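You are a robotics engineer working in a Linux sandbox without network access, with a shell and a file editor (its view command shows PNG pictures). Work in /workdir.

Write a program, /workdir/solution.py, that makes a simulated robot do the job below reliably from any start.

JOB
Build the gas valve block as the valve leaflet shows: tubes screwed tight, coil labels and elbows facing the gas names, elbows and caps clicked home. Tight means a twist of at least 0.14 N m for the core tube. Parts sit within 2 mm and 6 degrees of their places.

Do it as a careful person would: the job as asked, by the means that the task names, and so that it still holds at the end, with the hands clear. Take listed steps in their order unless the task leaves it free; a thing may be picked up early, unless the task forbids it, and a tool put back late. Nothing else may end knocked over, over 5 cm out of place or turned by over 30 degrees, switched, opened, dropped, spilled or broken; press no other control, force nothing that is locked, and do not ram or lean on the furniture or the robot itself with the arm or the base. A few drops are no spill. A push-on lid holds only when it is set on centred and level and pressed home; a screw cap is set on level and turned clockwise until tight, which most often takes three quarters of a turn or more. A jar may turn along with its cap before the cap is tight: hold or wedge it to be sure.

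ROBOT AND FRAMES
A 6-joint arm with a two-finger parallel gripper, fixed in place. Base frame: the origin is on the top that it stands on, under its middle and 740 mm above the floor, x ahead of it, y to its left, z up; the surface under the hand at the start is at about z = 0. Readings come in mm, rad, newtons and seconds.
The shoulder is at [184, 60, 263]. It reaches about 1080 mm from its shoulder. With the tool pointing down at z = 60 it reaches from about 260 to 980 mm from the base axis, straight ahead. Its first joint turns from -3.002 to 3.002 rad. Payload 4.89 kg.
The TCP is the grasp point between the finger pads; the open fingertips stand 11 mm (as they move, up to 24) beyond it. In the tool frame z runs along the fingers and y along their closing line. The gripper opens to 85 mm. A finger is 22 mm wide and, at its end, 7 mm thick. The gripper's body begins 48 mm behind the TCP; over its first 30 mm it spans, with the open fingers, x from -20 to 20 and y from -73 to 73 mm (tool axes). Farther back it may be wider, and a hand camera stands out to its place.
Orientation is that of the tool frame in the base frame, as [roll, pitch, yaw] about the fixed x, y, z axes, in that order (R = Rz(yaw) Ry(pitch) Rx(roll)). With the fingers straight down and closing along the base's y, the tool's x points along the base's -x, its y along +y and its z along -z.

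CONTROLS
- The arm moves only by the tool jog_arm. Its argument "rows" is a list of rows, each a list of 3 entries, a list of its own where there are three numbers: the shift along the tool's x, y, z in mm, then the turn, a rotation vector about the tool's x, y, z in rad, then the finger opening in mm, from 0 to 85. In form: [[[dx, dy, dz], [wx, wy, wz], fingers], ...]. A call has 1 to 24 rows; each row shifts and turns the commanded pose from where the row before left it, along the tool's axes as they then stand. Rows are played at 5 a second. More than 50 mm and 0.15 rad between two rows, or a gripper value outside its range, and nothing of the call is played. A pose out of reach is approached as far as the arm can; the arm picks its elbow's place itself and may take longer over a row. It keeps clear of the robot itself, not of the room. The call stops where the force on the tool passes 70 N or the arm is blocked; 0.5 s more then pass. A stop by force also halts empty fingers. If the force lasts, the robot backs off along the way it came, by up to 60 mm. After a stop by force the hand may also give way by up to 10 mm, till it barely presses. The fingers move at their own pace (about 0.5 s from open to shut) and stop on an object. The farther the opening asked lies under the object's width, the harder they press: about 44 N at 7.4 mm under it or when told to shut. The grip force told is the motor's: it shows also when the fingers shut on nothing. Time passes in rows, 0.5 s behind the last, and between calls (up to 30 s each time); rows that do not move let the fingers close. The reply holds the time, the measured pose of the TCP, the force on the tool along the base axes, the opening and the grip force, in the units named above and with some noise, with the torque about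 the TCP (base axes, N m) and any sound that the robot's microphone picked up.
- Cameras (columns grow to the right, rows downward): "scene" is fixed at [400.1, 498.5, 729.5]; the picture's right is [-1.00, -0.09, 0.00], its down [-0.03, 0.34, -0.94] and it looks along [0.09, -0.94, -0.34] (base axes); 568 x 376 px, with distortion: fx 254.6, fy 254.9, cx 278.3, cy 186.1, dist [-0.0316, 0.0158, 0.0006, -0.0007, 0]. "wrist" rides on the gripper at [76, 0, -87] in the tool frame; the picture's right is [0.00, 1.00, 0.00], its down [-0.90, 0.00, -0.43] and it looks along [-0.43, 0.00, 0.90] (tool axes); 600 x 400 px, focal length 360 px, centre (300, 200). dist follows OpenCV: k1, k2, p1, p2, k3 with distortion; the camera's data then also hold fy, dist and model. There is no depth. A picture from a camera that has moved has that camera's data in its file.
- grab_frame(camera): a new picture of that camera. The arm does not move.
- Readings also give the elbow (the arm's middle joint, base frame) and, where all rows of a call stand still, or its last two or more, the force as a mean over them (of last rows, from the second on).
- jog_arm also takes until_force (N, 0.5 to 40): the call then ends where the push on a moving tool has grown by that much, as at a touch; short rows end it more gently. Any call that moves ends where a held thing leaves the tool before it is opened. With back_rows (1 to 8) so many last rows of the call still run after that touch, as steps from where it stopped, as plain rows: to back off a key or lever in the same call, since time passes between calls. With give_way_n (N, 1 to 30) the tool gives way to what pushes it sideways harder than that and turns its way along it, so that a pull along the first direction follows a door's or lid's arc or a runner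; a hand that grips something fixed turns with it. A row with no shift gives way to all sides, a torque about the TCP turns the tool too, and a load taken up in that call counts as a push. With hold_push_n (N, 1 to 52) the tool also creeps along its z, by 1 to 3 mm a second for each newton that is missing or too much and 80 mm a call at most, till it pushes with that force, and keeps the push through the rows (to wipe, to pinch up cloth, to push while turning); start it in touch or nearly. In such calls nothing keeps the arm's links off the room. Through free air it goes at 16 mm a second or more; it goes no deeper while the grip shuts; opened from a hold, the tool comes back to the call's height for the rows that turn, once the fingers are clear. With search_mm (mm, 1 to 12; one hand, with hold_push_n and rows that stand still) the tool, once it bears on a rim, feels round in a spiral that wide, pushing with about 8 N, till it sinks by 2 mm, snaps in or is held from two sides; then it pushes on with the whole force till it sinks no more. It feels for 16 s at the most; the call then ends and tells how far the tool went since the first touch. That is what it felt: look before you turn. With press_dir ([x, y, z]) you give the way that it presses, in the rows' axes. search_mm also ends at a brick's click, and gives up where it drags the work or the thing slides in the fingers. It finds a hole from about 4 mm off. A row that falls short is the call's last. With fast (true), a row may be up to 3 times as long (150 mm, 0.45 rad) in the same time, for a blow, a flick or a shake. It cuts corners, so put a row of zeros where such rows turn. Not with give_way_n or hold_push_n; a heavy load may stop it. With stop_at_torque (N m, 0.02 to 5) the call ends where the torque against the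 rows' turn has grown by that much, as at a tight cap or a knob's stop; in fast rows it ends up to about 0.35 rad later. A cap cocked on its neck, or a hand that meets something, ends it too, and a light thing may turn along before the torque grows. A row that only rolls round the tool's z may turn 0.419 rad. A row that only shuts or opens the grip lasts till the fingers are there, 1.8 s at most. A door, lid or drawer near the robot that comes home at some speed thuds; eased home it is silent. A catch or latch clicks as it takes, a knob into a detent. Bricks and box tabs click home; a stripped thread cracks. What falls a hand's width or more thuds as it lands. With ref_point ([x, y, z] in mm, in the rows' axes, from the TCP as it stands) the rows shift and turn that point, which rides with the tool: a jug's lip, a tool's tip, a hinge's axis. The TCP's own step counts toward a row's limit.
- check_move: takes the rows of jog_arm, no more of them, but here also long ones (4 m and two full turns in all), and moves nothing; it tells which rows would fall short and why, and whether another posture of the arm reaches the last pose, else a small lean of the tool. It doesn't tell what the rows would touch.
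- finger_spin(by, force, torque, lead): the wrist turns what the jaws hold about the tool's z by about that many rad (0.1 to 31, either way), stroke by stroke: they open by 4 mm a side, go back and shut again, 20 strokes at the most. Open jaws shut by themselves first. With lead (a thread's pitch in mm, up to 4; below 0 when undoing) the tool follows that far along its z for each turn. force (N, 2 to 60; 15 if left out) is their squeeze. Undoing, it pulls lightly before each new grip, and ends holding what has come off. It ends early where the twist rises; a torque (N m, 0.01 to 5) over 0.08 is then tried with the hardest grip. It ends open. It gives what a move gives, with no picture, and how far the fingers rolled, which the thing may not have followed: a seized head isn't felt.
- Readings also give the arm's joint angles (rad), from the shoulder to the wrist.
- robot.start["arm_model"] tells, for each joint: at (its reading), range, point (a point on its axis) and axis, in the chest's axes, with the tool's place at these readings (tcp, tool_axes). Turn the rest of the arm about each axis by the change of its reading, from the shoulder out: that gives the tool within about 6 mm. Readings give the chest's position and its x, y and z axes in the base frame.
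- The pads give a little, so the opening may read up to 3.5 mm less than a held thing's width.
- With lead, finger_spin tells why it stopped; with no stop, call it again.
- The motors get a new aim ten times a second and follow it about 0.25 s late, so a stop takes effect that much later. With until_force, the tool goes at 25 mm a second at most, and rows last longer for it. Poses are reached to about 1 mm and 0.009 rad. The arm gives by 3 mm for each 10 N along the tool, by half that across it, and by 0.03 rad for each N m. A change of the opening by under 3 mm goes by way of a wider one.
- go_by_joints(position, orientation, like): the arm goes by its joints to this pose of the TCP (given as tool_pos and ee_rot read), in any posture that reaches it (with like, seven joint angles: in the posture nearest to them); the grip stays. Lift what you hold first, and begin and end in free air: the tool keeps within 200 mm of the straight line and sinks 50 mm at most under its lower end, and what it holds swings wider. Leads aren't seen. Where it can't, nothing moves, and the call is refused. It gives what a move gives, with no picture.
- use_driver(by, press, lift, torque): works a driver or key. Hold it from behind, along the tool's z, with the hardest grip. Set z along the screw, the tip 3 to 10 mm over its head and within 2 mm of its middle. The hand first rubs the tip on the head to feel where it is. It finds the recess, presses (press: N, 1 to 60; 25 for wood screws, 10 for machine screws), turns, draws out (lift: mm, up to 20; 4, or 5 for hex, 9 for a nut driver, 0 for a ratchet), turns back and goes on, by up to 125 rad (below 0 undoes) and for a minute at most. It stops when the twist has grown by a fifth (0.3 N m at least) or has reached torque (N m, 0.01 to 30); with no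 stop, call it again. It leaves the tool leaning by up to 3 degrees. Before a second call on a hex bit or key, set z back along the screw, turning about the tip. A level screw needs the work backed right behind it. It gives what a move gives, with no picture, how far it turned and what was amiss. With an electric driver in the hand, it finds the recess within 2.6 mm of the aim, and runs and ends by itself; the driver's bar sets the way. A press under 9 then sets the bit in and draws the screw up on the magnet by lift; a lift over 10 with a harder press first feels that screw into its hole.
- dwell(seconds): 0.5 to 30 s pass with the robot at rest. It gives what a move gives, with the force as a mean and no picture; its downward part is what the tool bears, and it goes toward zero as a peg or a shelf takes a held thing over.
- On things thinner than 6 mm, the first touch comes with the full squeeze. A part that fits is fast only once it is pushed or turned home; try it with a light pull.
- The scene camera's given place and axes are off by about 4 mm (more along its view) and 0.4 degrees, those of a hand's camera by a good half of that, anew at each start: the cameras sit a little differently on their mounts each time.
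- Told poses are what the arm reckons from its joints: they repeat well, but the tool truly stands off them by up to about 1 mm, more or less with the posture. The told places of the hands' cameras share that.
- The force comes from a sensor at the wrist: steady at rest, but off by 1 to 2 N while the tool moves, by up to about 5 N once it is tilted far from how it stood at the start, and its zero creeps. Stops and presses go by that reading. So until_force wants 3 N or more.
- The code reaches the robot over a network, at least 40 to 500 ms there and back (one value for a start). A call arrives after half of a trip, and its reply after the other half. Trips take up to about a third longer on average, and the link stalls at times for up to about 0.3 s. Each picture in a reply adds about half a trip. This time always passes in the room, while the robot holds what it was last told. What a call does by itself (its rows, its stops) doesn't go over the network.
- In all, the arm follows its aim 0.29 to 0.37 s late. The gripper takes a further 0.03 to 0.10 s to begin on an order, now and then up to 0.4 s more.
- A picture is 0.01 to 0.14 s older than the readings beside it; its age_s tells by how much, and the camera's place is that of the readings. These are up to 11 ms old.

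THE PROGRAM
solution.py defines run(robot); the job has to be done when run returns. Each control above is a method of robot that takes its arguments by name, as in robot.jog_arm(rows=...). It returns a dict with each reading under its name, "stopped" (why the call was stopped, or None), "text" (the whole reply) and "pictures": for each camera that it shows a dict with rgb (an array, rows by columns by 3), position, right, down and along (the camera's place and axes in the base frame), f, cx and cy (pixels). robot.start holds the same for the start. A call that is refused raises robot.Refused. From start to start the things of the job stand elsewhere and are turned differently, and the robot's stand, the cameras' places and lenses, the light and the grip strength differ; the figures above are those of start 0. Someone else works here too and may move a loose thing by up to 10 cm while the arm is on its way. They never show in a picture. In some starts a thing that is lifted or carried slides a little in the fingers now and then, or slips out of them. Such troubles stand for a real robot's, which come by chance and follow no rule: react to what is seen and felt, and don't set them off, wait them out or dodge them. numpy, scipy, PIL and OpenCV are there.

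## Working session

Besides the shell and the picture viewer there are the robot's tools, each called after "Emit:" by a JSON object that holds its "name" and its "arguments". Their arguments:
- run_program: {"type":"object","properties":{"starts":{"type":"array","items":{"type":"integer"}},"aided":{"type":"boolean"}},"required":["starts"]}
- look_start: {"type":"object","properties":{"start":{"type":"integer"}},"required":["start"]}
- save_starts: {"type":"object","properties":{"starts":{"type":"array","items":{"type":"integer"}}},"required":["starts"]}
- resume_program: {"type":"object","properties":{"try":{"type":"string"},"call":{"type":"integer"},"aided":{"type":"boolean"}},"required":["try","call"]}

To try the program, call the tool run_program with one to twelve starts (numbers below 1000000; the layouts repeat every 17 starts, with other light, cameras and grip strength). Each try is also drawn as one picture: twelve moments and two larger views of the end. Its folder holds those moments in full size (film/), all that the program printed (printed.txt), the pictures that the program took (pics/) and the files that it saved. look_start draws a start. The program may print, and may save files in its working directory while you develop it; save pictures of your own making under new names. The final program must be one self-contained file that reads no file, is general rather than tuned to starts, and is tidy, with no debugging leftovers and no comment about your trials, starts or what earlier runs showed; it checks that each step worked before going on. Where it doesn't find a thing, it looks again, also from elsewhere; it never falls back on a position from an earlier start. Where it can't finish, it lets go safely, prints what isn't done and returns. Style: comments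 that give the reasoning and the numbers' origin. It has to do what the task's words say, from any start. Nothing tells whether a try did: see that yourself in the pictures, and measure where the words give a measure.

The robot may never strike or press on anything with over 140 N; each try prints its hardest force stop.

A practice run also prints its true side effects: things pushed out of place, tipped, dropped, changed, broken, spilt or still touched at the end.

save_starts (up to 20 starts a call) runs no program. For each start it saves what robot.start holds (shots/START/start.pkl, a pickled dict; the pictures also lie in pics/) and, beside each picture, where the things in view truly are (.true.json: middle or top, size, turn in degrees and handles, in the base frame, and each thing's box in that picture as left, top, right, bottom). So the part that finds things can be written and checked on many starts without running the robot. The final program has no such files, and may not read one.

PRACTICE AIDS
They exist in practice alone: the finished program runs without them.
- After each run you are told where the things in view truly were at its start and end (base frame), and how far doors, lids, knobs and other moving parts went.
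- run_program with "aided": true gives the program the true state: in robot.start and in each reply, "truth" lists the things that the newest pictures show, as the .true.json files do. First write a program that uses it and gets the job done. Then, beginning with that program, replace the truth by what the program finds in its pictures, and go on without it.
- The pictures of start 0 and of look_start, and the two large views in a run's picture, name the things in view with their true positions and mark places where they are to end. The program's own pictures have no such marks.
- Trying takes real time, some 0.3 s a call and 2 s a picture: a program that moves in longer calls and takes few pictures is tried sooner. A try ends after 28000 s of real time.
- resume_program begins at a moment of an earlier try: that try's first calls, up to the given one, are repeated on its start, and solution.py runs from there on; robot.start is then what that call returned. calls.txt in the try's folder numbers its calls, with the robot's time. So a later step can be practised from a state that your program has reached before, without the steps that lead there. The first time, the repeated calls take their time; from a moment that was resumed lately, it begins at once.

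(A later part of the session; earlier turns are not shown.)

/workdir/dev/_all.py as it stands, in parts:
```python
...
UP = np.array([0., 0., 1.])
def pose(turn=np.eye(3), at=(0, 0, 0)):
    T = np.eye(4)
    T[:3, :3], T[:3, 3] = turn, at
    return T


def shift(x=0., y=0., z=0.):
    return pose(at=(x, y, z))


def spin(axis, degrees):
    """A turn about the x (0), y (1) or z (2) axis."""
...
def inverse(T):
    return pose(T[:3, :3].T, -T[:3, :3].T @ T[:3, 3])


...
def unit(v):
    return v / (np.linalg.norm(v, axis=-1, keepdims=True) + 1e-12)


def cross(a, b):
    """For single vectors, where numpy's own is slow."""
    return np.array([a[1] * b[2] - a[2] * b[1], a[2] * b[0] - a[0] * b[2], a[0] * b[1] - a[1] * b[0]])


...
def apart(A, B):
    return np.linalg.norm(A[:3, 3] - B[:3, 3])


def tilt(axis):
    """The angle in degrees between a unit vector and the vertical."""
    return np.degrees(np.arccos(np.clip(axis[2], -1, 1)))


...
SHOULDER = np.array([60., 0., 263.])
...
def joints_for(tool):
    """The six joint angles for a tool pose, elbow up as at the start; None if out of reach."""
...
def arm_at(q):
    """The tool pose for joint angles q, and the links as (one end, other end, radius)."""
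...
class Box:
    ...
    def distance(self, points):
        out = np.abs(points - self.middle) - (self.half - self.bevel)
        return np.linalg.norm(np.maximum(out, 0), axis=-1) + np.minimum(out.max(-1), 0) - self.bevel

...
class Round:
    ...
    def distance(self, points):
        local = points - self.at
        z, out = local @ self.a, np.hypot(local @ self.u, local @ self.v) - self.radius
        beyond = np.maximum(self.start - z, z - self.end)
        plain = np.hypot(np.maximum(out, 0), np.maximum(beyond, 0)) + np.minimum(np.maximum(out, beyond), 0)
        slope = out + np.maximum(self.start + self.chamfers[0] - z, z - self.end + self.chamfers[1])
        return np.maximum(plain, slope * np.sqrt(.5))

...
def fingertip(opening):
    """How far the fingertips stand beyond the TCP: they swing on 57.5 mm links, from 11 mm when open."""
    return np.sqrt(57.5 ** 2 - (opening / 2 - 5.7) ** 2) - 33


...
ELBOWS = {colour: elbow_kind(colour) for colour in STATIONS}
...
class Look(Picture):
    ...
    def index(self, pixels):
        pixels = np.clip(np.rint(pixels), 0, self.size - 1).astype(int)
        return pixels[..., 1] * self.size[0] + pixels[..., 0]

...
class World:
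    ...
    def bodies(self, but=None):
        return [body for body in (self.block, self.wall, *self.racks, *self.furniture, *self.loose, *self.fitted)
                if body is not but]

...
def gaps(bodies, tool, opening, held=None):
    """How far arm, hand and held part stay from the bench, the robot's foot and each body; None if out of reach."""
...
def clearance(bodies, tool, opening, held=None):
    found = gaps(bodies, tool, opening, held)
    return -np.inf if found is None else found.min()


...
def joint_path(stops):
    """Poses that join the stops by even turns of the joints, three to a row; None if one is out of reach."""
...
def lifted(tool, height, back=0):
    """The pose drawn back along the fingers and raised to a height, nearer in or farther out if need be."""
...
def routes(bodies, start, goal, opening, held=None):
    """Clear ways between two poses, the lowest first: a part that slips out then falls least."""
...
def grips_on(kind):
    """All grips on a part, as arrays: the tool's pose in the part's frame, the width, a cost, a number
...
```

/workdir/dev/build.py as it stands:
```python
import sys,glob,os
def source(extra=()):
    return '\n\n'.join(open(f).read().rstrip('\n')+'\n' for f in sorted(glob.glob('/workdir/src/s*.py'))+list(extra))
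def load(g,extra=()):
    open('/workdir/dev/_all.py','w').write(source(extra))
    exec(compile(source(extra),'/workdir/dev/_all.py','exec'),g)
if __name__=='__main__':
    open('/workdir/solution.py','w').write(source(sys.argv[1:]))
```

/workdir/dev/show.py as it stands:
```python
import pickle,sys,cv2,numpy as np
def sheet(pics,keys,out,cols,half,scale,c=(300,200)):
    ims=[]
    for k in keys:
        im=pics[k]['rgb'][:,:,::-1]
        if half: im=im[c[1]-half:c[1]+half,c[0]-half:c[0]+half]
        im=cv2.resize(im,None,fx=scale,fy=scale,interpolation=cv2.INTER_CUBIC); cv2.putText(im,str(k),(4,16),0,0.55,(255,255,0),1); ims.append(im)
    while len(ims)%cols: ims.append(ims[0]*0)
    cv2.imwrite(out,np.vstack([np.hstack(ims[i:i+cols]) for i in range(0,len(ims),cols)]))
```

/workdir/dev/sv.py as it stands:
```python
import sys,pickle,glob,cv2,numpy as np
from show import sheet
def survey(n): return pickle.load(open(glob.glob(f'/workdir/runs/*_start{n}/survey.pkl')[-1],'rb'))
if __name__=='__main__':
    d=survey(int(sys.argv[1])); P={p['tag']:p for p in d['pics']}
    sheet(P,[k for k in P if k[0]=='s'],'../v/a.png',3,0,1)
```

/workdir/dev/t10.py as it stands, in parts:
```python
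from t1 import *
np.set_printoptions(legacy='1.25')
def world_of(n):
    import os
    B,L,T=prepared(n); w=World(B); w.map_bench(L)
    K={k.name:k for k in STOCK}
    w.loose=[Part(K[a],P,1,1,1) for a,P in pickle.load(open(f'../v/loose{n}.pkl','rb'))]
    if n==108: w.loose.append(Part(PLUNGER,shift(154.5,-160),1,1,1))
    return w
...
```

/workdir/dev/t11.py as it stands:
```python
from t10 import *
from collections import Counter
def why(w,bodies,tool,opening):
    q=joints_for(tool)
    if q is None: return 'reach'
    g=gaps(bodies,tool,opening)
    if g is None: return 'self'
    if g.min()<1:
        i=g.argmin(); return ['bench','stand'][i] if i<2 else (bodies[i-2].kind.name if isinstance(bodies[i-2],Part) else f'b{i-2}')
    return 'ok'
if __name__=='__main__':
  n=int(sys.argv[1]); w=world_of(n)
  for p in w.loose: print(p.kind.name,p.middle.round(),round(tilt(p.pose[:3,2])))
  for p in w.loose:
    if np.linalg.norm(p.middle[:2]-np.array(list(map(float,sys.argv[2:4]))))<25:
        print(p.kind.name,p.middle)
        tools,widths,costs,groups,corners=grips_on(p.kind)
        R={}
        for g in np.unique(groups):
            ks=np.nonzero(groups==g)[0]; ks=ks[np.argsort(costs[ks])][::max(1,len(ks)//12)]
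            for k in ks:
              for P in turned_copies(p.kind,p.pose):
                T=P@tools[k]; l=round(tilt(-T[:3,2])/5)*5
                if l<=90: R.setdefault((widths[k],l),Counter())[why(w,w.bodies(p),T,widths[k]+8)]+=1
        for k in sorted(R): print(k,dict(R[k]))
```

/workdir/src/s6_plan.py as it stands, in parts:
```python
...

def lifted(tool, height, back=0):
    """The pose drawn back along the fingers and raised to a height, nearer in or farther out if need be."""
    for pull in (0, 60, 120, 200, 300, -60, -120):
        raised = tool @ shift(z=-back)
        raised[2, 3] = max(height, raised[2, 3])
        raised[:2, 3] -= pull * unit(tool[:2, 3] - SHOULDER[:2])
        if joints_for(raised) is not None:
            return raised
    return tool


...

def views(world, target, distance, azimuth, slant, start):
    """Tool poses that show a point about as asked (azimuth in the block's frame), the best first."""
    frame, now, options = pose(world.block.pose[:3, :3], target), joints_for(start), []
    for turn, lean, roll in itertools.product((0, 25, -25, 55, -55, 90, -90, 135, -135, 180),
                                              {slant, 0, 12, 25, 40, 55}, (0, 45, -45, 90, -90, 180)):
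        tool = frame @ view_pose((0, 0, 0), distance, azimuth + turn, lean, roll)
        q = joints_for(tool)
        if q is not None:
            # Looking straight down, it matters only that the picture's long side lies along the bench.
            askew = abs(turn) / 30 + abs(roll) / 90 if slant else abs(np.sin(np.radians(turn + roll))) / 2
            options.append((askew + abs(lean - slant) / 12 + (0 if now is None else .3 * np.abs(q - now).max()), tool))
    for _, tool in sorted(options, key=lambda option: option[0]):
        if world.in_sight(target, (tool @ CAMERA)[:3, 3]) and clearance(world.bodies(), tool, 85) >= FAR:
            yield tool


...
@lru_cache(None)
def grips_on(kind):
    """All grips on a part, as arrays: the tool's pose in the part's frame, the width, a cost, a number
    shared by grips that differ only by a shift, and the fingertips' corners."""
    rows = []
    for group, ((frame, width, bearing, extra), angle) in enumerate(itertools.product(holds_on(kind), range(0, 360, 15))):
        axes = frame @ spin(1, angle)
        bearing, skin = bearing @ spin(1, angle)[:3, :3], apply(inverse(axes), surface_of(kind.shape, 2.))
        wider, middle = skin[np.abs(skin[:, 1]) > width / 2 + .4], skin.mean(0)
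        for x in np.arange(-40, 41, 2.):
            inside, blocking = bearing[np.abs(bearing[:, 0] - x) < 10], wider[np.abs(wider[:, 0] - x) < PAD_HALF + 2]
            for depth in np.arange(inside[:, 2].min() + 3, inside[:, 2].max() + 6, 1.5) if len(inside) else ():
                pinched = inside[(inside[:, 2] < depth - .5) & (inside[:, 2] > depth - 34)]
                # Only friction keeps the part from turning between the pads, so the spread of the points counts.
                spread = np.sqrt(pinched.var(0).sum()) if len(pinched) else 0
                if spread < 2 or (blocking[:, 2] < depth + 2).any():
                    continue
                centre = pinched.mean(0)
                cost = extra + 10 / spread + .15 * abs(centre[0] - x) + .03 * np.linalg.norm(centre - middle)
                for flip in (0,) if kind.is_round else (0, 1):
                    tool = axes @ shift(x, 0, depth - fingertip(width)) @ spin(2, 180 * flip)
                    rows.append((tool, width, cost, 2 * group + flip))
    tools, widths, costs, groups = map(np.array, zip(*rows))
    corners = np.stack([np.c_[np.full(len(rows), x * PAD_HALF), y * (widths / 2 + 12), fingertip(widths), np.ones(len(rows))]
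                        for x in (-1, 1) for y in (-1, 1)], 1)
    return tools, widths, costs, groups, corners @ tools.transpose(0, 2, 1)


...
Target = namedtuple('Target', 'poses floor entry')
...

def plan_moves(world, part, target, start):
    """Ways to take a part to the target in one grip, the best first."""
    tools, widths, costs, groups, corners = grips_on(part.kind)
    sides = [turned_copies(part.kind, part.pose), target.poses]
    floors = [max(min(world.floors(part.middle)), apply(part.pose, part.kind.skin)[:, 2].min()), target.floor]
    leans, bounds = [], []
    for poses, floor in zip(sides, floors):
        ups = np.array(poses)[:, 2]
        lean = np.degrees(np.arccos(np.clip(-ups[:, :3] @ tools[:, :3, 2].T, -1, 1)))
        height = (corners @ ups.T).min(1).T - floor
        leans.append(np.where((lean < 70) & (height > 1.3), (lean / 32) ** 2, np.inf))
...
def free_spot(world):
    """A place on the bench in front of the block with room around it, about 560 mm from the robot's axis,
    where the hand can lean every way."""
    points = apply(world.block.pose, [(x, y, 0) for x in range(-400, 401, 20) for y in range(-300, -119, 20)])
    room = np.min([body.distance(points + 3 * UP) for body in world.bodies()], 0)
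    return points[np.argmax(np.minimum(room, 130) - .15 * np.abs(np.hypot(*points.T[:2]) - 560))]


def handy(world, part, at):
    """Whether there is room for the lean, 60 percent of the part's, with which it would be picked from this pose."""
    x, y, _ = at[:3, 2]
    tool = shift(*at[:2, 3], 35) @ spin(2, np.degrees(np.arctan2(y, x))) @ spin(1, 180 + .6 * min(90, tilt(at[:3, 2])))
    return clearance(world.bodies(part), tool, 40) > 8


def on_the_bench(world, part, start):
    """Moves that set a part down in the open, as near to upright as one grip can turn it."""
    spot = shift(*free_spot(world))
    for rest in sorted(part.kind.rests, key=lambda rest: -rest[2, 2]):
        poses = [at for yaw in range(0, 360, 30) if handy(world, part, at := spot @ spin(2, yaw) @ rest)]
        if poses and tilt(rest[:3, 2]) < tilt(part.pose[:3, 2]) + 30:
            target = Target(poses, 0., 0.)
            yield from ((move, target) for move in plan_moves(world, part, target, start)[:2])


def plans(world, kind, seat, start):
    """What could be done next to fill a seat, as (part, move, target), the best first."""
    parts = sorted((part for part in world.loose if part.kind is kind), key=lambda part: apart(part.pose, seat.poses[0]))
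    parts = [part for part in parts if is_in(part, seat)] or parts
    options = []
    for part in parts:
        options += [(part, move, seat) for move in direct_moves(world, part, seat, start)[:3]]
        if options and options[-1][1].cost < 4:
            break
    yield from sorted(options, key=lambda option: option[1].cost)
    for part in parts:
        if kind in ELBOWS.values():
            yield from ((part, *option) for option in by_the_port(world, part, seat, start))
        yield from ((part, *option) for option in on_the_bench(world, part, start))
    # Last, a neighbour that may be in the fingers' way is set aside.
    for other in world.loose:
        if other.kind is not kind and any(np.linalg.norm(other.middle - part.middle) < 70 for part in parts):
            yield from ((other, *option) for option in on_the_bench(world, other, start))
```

```bash
cd /workdir/dev && export OMP_NUM_THREADS=1 && cat > t14.py <<'E'
from t11 import *
import t1,t10
R=t1.routes
def dbg(bodies,start,goal,opening,held=None):
    r=next(R(bodies,start,goal,opening,held),None)
    if r is None:
        ends = [(end, min(15, clearance(bodies, end, opening, held)) - 1.5) for end in (start, goal)]
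        print('FAIL',[round(g,1) for _,g in ends],joints_for(start),joints_for(goal),start[:3,3],goal[:3,3])
        vias = [[]] + [[lifted(start, height, first), lifted(goal, height, last)] for first, last in ((0, 0), (80, 80)) for height in (110,210, 450)]
        for via in vias:
            path=joint_path([start,*via,goal])
            if not path: print('  none'); continue
            bad=[]
            for i,tool in enumerate(path):
                need=min(15, *(max(gap, -3) + .15 * apart(tool, end) for end, gap in ends)); g=gaps(bodies,tool,opening,held)
                if g is None: bad.append((i,'self'))
                elif g.min()<need: bad.append((i,int(g.argmin())-2,round(g.min()),round(need)))
            print('  ',len(path),len(bad),bad[:2],bad[-2:])
    yield r
src=open('t10.py').read().replace('routes(','dbg(').replace('from t1 import *','')
exec(src)
E
python t14.py 102 > /tmp/a & python t14.py 108 > /tmp/b; wait; cat /tmp/a /tmp/b | cut -c1-220; python t11.py 103 425 945 | tail -30 | grep -v "{'reach': [0-9]*}"
```

```text
FAIL [13.5, 13.5] [-0.02  0.75  1.78  2.51  2.36 -1.55] [-0.5   0.51  2.25  2.74  2.36  1.61] [672.4  -48.59  83.22] [ 436.19 -245.57   95.63]
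   78 44 [(6, 'self'), (7, 'self')] [(74, 0, 14, 15), (75, 0, 14, 15)]
   84 28 [(9, 'self'), (10, 'self')] [(64, 19, 13, 15), (65, 19, 15, 15)]
   96 21 [(15, 'self'), (16, 'self')] [(34, 'self'), (35, 'self')]
   135 21 [(33, 'self'), (34, 'self')] [(52, 'self'), (53, 'self')]
   90 20 [(9, 'self'), (10, 'self')] [(27, 'self'), (28, 'self')]
   99 20 [(15, 'self'), (16, 'self')] [(33, 'self'), (34, 'self')]
   138 20 [(33, 'self'), (34, 'self')] [(51, 'self'), (52, 'self')]
102 31 s core 11.2 w17+16 l40/60 | gree BENCH 5.8 w32+16 l0/0 | gree 12.3 w32+16 l45/45 | red  PORT-165 4.4 w16+16 l7/30 | red  8.3 w16+16 l0/0 | blue PORT60 11.3 w32+16 l45/45 NOROUTE2 | blue 4.5 w16+16 l15/15 sw | coil
FAIL [13.5, 13.5] [-1.68  0.55  2.2   3.09  1.99 -2.27] [-2.15  1.04  1.13  1.17  1.17  0.25] [  38.11 -537.02   83.28] [ -55.39 -591.     54.72]
   81 65 [(10, 9, 14, 15), (11, 9, 11, 15)] [(73, -2, 8, 15), (74, -2, 12, 15)]
   90 35 [(24, 'self'), (25, 'self')] [(57, -2, 13, 15), (58, -2, 14, 15)]
   102 66 [(25, 'self'), (26, 'self')] [(89, 'self'), (90, 'self')]
   141 58 [(59, 'self'), (60, 'self')] [(115, 'self'), (116, 'self')]
   93 9 [(30, 'self'), (31, 'self')] [(37, 'self'), (38, 'self')]
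   99 39 [(28, 'self'), (29, 'self')] [(65, 'self'), (66, 'self')]
   138 55 [(60, 'self'), (61, 'self')] [(113, 'self'), (114, 'self')]
FAIL [13.5, 12.9] [-2.12  0.91  1.31  1.23  1.14  0.27] [-1.62  0.28  2.26  2.14  1.23 -2.47] [ -10.39 -565.02   79.72] [ 259.33 -352.12   98.02]
   75 45 [(10, 'self'), (11, 'self')] [(53, 'self'), (54, 'self')]
   81 52 [(5, 'self'), (6, 'self')] [(55, 'self'), (56, 'self')]
   93 50 [(3, 'self'), (4, 'self')] [(51, 'self'), (52, 'self')]
   129 63 [(6, 'self'), (7, 'self')] [(67, 'self'), (68, 'self')]
   87 44 [(19, 'self'), (20, 'self')] [(61, 'self'), (62, 'self')]
   96 50 [(14, 'self'), (15, 'self')] [(62, 'self'), (63, 'self')]
   129 45 [(30, 'self'), (31, 'self')] [(73, 'self'), (74, 'self')]
FAIL [13.5, 13.5] [-2.11  0.93  1.29  1.23  1.13  0.27] [-1.64  0.37  2.12  2.08  1.23 -2.49] [  -5.59 -573.35   79.72] [ 247.65 -406.45   98.02]
   75 48 [(18, 'self'), (19, 'self')] [(71, 0, 14, 15), (72, 0, 14, 15)]
   81 50 [(10, 'self'), (11, 'self')] [(58, 'self'), (59, 'self')]
   93 55 [(4, 'self'), (5, 'self')] [(57, 'self'), (58, 'self')]
   129 61 [(8, 'self'), (9, 'self')] [(67, 'self'), (68, 'self')]
   87 44 [(24, 'self'), (25, 'self')] [(66, 'self'), (67, 'self')]
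   96 53 [(17, 'self'), (18, 'self')] [(68, 'self'), (69, 'self')]
   129 71 [(7, 'self'), (8, 'self')] [(76, 'self'), (77, 'self')]
FAIL [13.5, 13.4] [-0.49  0.15  2.46  2.41  1.74 -0.67] [-1.78  0.6   1.99  2.65  1.83 -1.79] [379.93 -62.21  90.56] [  15.28 -560.34   50.47]
   54 26 [(19, 0, 12, 15), (20, 0, 7, 15)] [(44, 6, 1, 15), (45, 6, 13, 15)]
   63 16 [(25, 15, 6, 15), (26, 15, -4, 15)] [(59, 'self'), (60, 'self')]
   75 8 [(65, 'self'), (66, 'self')] [(71, 'self'), (72, 'self')]
   114 13 [(99, 'self'), (100, 'self')] [(110, 'self'), (111, 'self')]
   66 3 [(60, 'self'), (61, 'self')] [(61, 'self'), (62, 'self')]
   75 6 [(67, 'self'), (68, 'self')] [(71, 'self'), (72, 'self')]
   114 11 [(100, 'self'), (101, 'self')] [(109, 'self'), (110, 'self')]
FAIL [13.5, 13.5] [-1.66  0.58  1.97  2.61  2.09  1.46] [-1.8   0.66  1.82  1.61  0.88  0.49] [  21.16 -560.34   85.88] [ 245.46 -477.88   94.17]
   45 37 [(7, -2, 13, 15), (8, -2, 9, 15)] [(42, 0, 5, 15), (43, 0, 10, 14)]
   51 22 [(17, -2, 15, 15), (18, -2, 13, 15)] [(42, 0, 8, 15), (43, 0, 12, 15)]
   63 22 [(38, 'self'), (39, 'self')] [(58, 'self'), (59, 'self')]
   99 16 [(78, 'self'), (79, 'self')] [(92, 'self'), (93, 'self')]
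   57 16 [(37, 'self'), (38, 'self')] [(51, 'self'), (52, 'self')]
   66 29 [(33, 'self'), (34, 'self')] [(60, 'self'), (61, 'self')]
   102 31 [(67, 'self'), (68, 'self')] [(96, 'self'), (97, 'self')]
FAIL [13.5, 13.5] [-1.86  0.69  1.72  1.51  0.93  0.44] [-1.42  0.29  2.09  2.38  1.57  1.2 ] [ 200.45 -503.85  100.17] [ 265.35 -466.41  145.37]
   27 11 [(5, 9, 14, 15), (6, 9, 12, 15)] [(14, 9, 11, 15), (15, 9, 13, 15)]
   30 10 [(2, 'self'), (3, 'self')] [(16, 9, 13, 15), (17, 9, 15, 15)]
   42 15 [(0, 'self'), (1, 'self')] [(13, 'self'), (14, 'self')]
   78 27 [(1, 'self'), (2, 'self')] [(26, 'self'), (27, 'self')]
   39 14 [(1, 'self'), (2, 'self')] [(13, 'self'), (14, 'self')]
   42 18 [(0, 'self'), (1, 'self')] [(16, 'self'), (17, 'self')]
   78 32 [(1, 'self'), (2, 'self')] [(31, 'self'), (32, 'self')]
108 37 s plun 8.4 w12+16 l45/45 aside | plun 8.5 w12+16 l45/45 aside | gree BENCH 7.6 w32+16 l30/30 | gree PORT135 12.2 w32+16 l60/30 NOROUTE1 NOROUTE2 | gree 9.3 w16+16 l0/0 | red  BENCH 8.3 w32+16 l30/30 aside | red  P
coil [181. 502.  17.] 0
coil [408. 330.  17.] 0
green elbow [425. 945.   8.] 90
red elbow [447. 735.   8.] 90
blue elbow [261. 893.  10.] 37
core tube [152. 649.  30.] 0
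core tube [382. 605.  30.] 0
core tube [411. 699.  30.] 0
cap [405. 270.   6.] 0
cap [150. 243.   6.] 0
cap [340. 137.   6.] 0
plunger [384. 820.  20.] 0
plunger [182. 584.  20.] 0
plunger [447. 858.  20.] 0
green elbow [425.28 945.03   8.  ]
(32.5, 30) {'reach': 26, 'b4': 26}
(32.5, 45) {'reach': 26, 'b4': 26}
(32.5, 60) {'reach': 26, 'b4': 26}
(32.5, 75) {'reach': 24, 'bench': 24}
```

```bash
cd /workdir/dev && export OMP_NUM_THREADS=1 && cat > t15.py <<'E'
from t11 import *
w=world_of(103); p=[x for x in w.loose if x.kind is ELBOWS['green']][0]; Bi=inverse(w.block.pose)
w.loose=[p]
print((Bi@p.pose).round(2)); print((Bi@w.furniture[0].pose).round(2))
tools,widths,costs,groups,corners=grips_on(p.kind)
for g in np.unique(groups):
    ks=np.nonzero(groups==g)[0]; h=(corners[ks]@p.pose[2]).min(1)
    if not (h>1.3).any(): continue
    k=ks[h>1.3][np.argmin(costs[ks][h>1.3])]; T=p.pose@tools[k]
    if tilt(-T[:3,2])>80: continue
    q=joints_for(T)
    if q is None: continue
    links=arm_at(q)[1]
    print(widths[k],round(tilt(-T[:3,2])),(Bi@T)[:3,2],q,[round(min(w.furniture[0].distance(np.linspace(a,b,8)))-r) for a,b,r in links],gaps(w.bodies(p),T,40))
E
python t15.py; python sv.py 103
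```

```text
[[   0.     -0.17    0.98 -388.31]
 [   0.      0.98    0.17  147.09]
 [  -1.      0.      0.      7.96]
 [   0.      0.      0.      1.  ]]
[[  1.     0.02  -0.    40.93]
 [ -0.02   1.     0.   179.63]
 [  0.     0.     1.    -0.  ]
 [  0.     0.     0.     1.  ]]
32.5 30 [-0.49 -0.09 -0.87] [0.97 1.44 0.43 2.27 1.22 2.44] [323, 220, 2, -10, 77, 69] [  2.66  20.    20.    20.    20.    20.   -10.4   20.  ]
32.5 30 [-0.49 -0.09 -0.87] [ 0.97  1.44  0.43  2.27  1.22 -0.7 ] [323, 220, 2, -10, 77, 69] [  2.66  20.    20.    20.    20.    20.   -10.4   20.  ]
32.5 45 [-0.7  -0.12 -0.71] [0.93 1.4  0.68 2.69 1.03 2.5 ] [315, 215, -34, -45, 49, 39] [  1.92  20.    20.    20.    20.    20.   -45.02  20.  ]
32.5 45 [-0.7  -0.12 -0.71] [ 0.93  1.4   0.68  2.69  1.03 -0.65] [315, 215, -34, -45, 49, 39] [ -1.59  20.    20.    20.    20.    20.   -45.02  20.  ]
32.5 60 [-0.85 -0.15 -0.5 ] [0.9  1.52 0.64 3.01 0.87 2.63] [279, 181, -77, -88, 19, 18] [ -6.24  20.    20.    20.    19.44  20.   -88.31  20.  ]
32.5 60 [-0.85 -0.15 -0.5 ] [ 0.9   1.52  0.64  3.01  0.87 -0.51] [279, 181, -77, -88, 19, 18] [-33.58  20.    20.    20.    19.44  20.   -88.31  20.  ]
32.5 75 [-0.95 -0.17 -0.26] [0.87 1.74 0.37 3.29 0.74 2.84] [228, 133, -72, -40, -29, -12] [-91.18  20.    20.    20.    15.99  20.   -72.24  20.  ]
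32.5 75 [-0.95 -0.17 -0.26] [ 0.87  1.74  0.37  3.29  0.74 -0.3 ] [228, 133, -72, -40, -29, -12] [-91.18  20.    20.    20.    15.99  20.   -72.24  20.  ]
```

View /workdir/v/a.png

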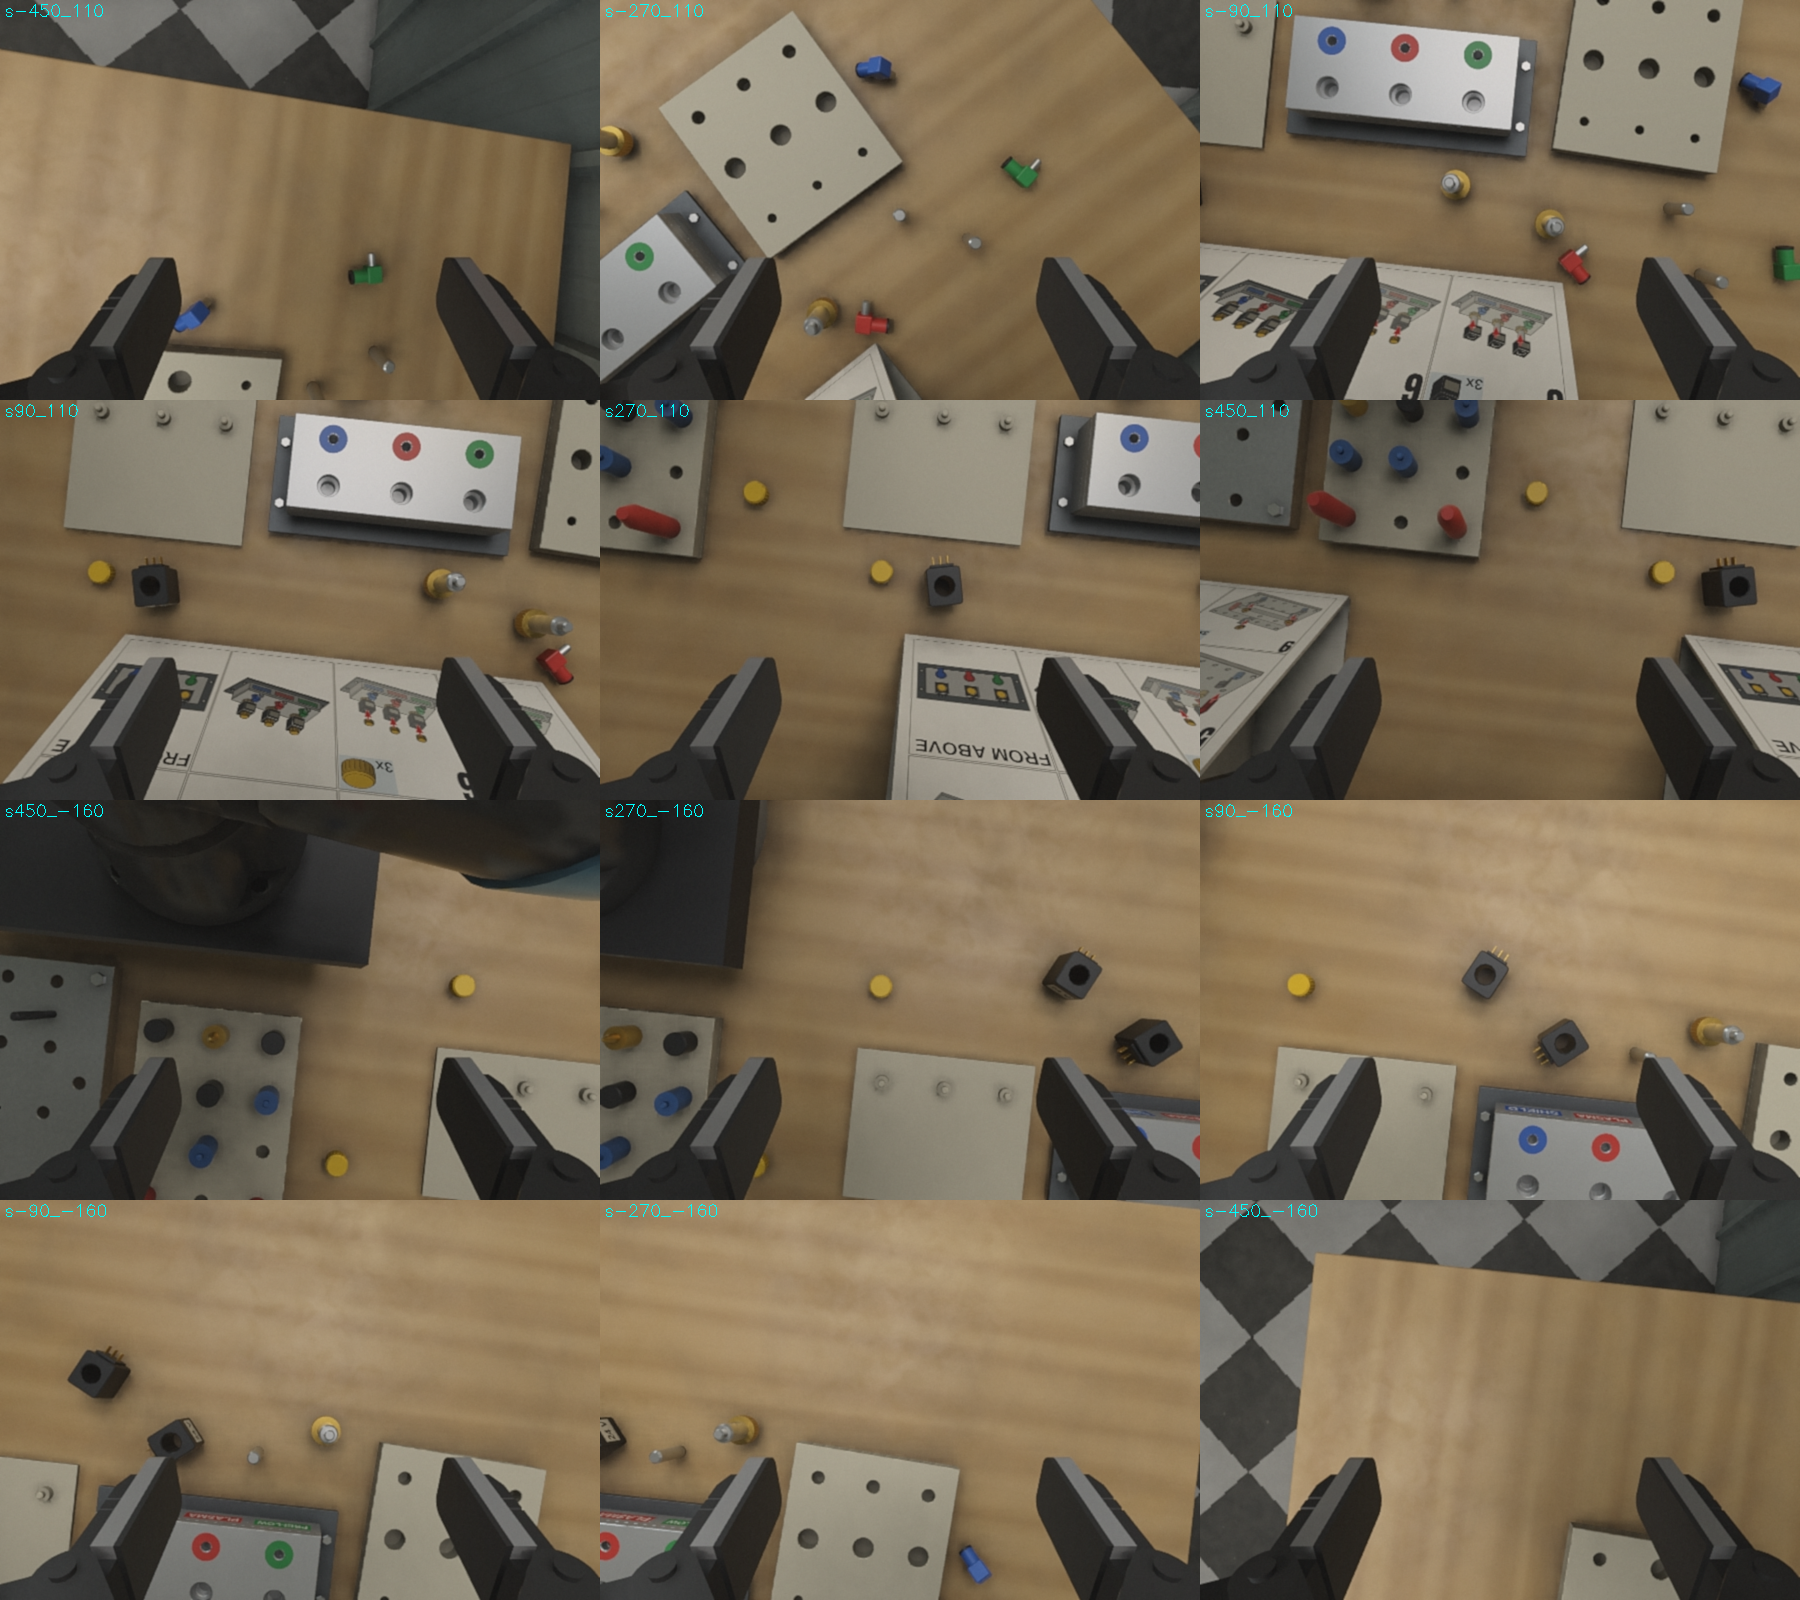

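```bash
cd /workdir/dev && export OMP_NUM_THREADS=1 && cat >> t15.py <<'E'
print()
for lean in (20,22.5,25,30,35,40):
    row=[]
    for skew in (-20,-15,-10,-5,0,5,10,15,20):
        T=p.pose@shift(y=-8.25)@spin(1,90+lean)@shift(z=-20)
        if (Bi@T)[0,2]>0: T=p.pose@shift(y=-8.25)@spin(1,90-lean)@shift(z=-20)
        T=T@shift(z=20)@spin(0,skew)@shift(z=-20); q=joints_for(T)
        if q is None: row.append('  --   '); continue
        row.append(f'{gaps(w.bodies(p),T,40)[6]:3.0f}/{q[2]:.2f}')
    print(lean,*row)
E
python t15.py | tail -6
```

```text
20  20/0.48  20/0.42  20/0.32   --      --      --      --      --      --   
22.5  20/0.55  20/0.50  20/0.42  16/0.30   --      --      --      --      --   
25  20/0.60  20/0.56  20/0.49  12/0.40   --      --      --      --      --   
30  20/0.68  20/0.65  14/0.60   1/0.53 -12/0.44 -25/0.28   --      --      --   
35  20/0.75  15/0.72   3/0.68  -9/0.63 -22/0.55 -36/0.44 -49/0.27   --      --   
40  14/0.79   3/0.77  -9/0.74 -21/0.69 -34/0.63 -47/0.54 -60/0.41   --      --   
```

```bash
cd /workdir && export OMP_NUM_THREADS=1 && python - <<'E'
s=open('src/s6_plan.py').read()
old=s[s.index("def lifted"):s.index("def views")]
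new='''def lifted(tool, height, back, righted):
    """The pose drawn back along the fingers, raised to a height and with a share of its lean taken out;
    nearer in or farther out if need be."""
    ahead = tool[:3, 2]
    raised = tool @ shift(z=-back)
    righting = righted * np.radians(tilt(-ahead)) * unit(cross(UP, ahead))
    raised[:3, :3] = Rotation.from_rotvec(righting).as_matrix() @ tool[:3, :3]
    raised[2, 3] = max(height, raised[2, 3])
    outward = unit((tool[:3, 3] - SHOULDER) * [1, 1, 0])
    options = (shift(*-pull * outward) @ raised for pull in (0, 60, 120, 200, 300, -60, -120))
    return next((option for option in options if clearance([], option, 40) > 0), tool)


def routes(bodies, start, goal, opening, held=None):
    """Clear ways between two poses, the lowest first: a part that slips out then falls least."""
    ends = [(end, min(15, clearance(bodies, end, opening, held)) - 1.5) for end in (start, goal)]
    styles = [(height, back, righted) for back in (0, 80) for height in (110, 150, 210, 330, 450) for righted in (0, 1)]
    # With a leaning hand the camera may meet the forearm as the wrist rolls; with an upright one it does not.
    for style in [None, *styles]:
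        via = [lifted(end, *style) for end in (start, goal)] if style else []
        path = joint_path([start, *via, goal])
        # The arm lags and cuts corners, so it gets 15 mm of room, less only close to a tight end.
        if path is not None and all(
                clearance(bodies, tool, opening, held) >= min(15, *(max(gap, -3) + .15 * apart(tool, end) for end, gap in ends))
                for tool in path[2::3] + path[::3] + path[1::3]):
            yield path[2::3] or [goal]


'''
s=s.replace(old,new)
s=s.replace('''def grips_on(kind):
    """All grips on a part, as arrays: the tool's pose in the part's frame, the width, a cost, a number
    shared by grips that differ only by a shift, and the fingertips' corners."""''','''def grips_on(kind, skew):
    """All grips on a part with the pads so many degrees askew, as arrays: the tool's pose in the part's frame,
    the width, a cost, a number shared by grips that differ only by a shift, and the fingertips' corners."""''')
s=s.replace("tool = axes @ shift(x, 0, depth - fingertip(width)) @ spin(2, 180 * flip)","tool = axes @ shift(x, 0, depth) @ spin(0, skew) @ shift(z=-fingertip(width)) @ spin(2, 180 * flip)")
s=s.replace("def plan_moves(world, part, target, start):","def plan_moves(world, part, target, start, skew=0):").replace("= grips_on(part.kind)","= grips_on(part.kind, skew)")
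old=s[s.index("def on_the_bench"):s.index("def plans(")]
new='''def on_the_bench(world, part, start):
    """Moves that set a part down in the open, as near to upright as one grip can turn it. Nothing has
    to fit there, so in the last resort the pads may meet the part askew."""
    spot = shift(*free_spot(world))
    for skew, rest in itertools.product((0, -10, 10), sorted(part.kind.rests, key=lambda rest: -rest[2, 2])):
        poses = [at for yaw in range(0, 360, 30) if handy(world, part, at := spot @ spin(2, yaw) @ rest)]
        if poses and tilt(rest[:3, 2]) < tilt(part.pose[:3, 2]) + 30:
            target = Target(poses, 0., 0.)
            yield from ((move, target) for move in plan_moves(world, part, target, start, skew)[:2])


'''
s=s.replace(old,new)
open('src/s6_plan.py','w').write(s)
E
cd dev; sed -i 's/grips_on(p.kind)/grips_on(p.kind,0)/; s/grips_on(kind)/grips_on(kind,0)/' t11.py t13.py t15.py; python t10.py 102 103 104 105 106 107 109 110 111 > /tmp/a & (sleep 2; python t10.py 108 116 112 113 114 115 100 118 >/tmp/b); wait; cat /tmp/a /tmp/b | sed 's/cap 7\.[0-9] w22+16 l0\/0 |//g'
```

```text
102 35 s core 11.2 w17+16 l40/60 | gree BENCH 5.8 w32+16 l0/0 | gree 12.3 w32+16 l45/45 | red  PORT-165 4.4 w16+16 l7/30 | red  8.3 w16+16 l0/0 | blue PORT60 11.3 w32+16 l45/45 | blue 4.5 w16+16 l15/15 sw | coil 4.9 w32+16 l30/30 |   
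103 16 s plun 3.8 w12+16 l15/15 | gree BENCH 8.9 w32+16 l31/31 | gree 12.5 w32+16 l45/45 | red  BENCH 4.8 w32+16 l0/0 | red  15.4 w32+16 l60/30 | blue 4.6 w16+16 l37/0 |  cap 8.1 w22+16 l0/0 | cap 9.0 w22+16 l15/15 |
104 21 s core 3.6 w17+16 l0/0 | 
   NONE green elbow tilt 90 [ 844. -349.    8.] [-294.  111.    8.]
 red  BENCH 4.8 w32+16 l0/0 | red  15.2 w32+16 l60/30 | blue PORT-150 5.2 w16+16 l8/45 | blue 8.4 w16+16 l0/0 |   cap 13.6 w22+16 l45/45 aside |
105 16 s gree BENCH 5.2 w32+16 l0/0 | gree 12.0 w32+16 l30/60 | red  BENCH 4.4 w32+16 l0/0 | red  15.2 w32+16 l60/30 | blue 4.5 w16+16 l37/0 |  cap 7.9 w22+16 l0/0 NOROUTE1 NOROUTE2 | cap 9.2 w22+16 l15/15 |
106 18 s core 3.8 w17+16 l15/15 | core 3.9 w17+16 l15/15 | gree BENCH 9.4 w31+16 l0/0 | gree 12.7 w32+16 l45/45 | red  PORT-45 10.7 w32+16 l30/60 | red  3.9 w16+16 l0/0 sw | blue 5.3 w16+16 l22/15 | coil 3.5 w32+16 l0/0 |   cap 9.1 w22+16 l15/15 |
107 18 s plun 5.6 w12+16 l30/30 | gree 15.1 w32+8 l45/45 | red  BENCH 4.9 w32+16 l0/0 | red  15.6 w32+16 l60/30 | blue 4.3 w16+16 l37/0 | coil 3.7 w39+16 l0/0 |  cap 8.4 w22+16 l0/0 NOROUTE1 NOROUTE2 | cap 9.0 w22+16 l15/15 |
109 16 s gree BENCH 4.5 w32+16 l0/0 | gree 12.3 w32+16 l45/45 | red  20.1 w32+16 l60/30 | blue 5.2 w16+16 l22/15 |   cap 8.9 w22+16 l15/15 |
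110 29 s gree BENCH 5.6 w32+16 l15/15 | gree 12.5 w32+16 l45/45 | red  BENCH 7.4 w31+16 l0/0 | red  PORT-45 11.1 w32+16 l45/45 | red  3.9 w16+16 l0/0 sw | blue 7.3 w16+16 l22/15 | coil 4.5 w32+16 l30/30 |   cap 9.1 w22+16 l15/15 |
111 27 s gree BENCH 10.3 w31+16 l15/15 | gree 12.7 w32+16 l45/45 | red  BENCH 7.6 w31+16 l0/0 | red  PORT-45 11.5 w32+16 l45/45 | red  3.9 w16+16 l0/0 sw | blue 4.6 w16+16 l37/0 | coil 3.7 w32+16 l0/0 |   cap 8.6 w22+16 l0/0 |
108 38 s plun 8.4 w12+16 l45/45 aside | plun 8.5 w12+16 l45/45 aside | gree BENCH 7.6 w32+16 l30/30 | gree PORT135 12.2 w32+16 l60/30 NOROUTE1 NOROUTE2 | gree 9.3 w16+16 l0/0 | red  BENCH 8.3 w32+16 l30/30 aside | red  PORT-45 11.8 w32+16 l60/30 NOROUTE2 | red  4.0 w16+16 l0/0 sw | blue BENCH 5.2 w16+16 l15/15 | blue PORT30 9.0 w16+16 l30/60 | blue 3.1 w16+16 l0/0 sw |   
116 24 s core 3.8 w17+16 l15/15 | core 5.2 w17+16 l30/30 | gree BENCH 4.1 w16+16 l16/15 | gree 10.2 w16+16 l45/45 | red  BENCH 10.9 w32+8 l21/10 | red  PORT-45 10.7 w32+16 l30/60 | red  3.9 w16+16 l0/0 sw | blue BENCH 11.6 w16+16 l53/53 | blue 4.4 w16+16 l37/0 |   
112 17 s plun 5.0 w12+16 l15/15 | core 4.0 w17+16 l15/15 | gree BENCH 6.4 w32+16 l15/15 | gree 13.0 w32+16 l45/45 | red  BENCH 6.9 w32+16 l15/15 | red  15.5 w32+16 l60/30 | blue 4.3 w16+16 l37/0 |   
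113 25 s plun 4.0 w12+16 l15/15 | core 3.6 w17+16 l0/0 | gree PORT45 13.2 w32+16 l45/45 | gree 3.9 w16+16 l0/0 sw | blue BENCH 4.1 w16+16 l24/24 | 
   NONE red elbow tilt 90 [450. 896.   8.] [-247.  211.    8.]
 blue 4.4 w16+16 l37/0 |  cap 8.0 w22+16 l0/0 | cap 8.5 w22+16 l0/0 |
114 27 s plun 3.8 w12+16 l15/15 | core 4.0 w17+16 l15/15 | gree PORT135 11.3 w32+16 l30/60 | gree 9.3 w16+16 l0/0 | red  18.3 w32+8 l60/30 | blue PORT180 4.3 w16+16 l7/30 | blue 8.4 w16+16 l0/0 | coil 4.9 w32+16 l30/30 |   
115 28 s core 3.8 w17+16 l0/0 | gree 11.9 w32+16 l30/60 | red  PORT-45 10.9 w32+16 l45/45 | red  3.9 w16+16 l0/0 sw | blue PORT-165 4.2 w16+16 l7/30 | blue 8.3 w16+16 l0/0 | coil 3.6 w32+16 l1/0 |   
100 29 s core 5.1 w17+16 l30/30 | gree PORT75 10.4 w32+16 l30/60 | gree 5.6 w16+16 l15/15 sw | red  BENCH 4.4 w32+16 l0/0 | red  15.3 w32+16 l60/30 | blue 4.3 w16+16 l37/0 | coil 4.7 w39+16 l15/15 |   
118 16 s core 3.8 w17+16 l15/15 aside | gree 10.5 w16+16 l45/45 | red  BENCH 10.5 w32+16 l30/30 | red  15.8 w32+16 l60/30 | blue 4.4 w16+16 l37/0 | coil 5.0 w32+16 l30/30 |  cap 10.7 w22+16 l30/30 | cap 16.0 w22+16 l60/60 |
```

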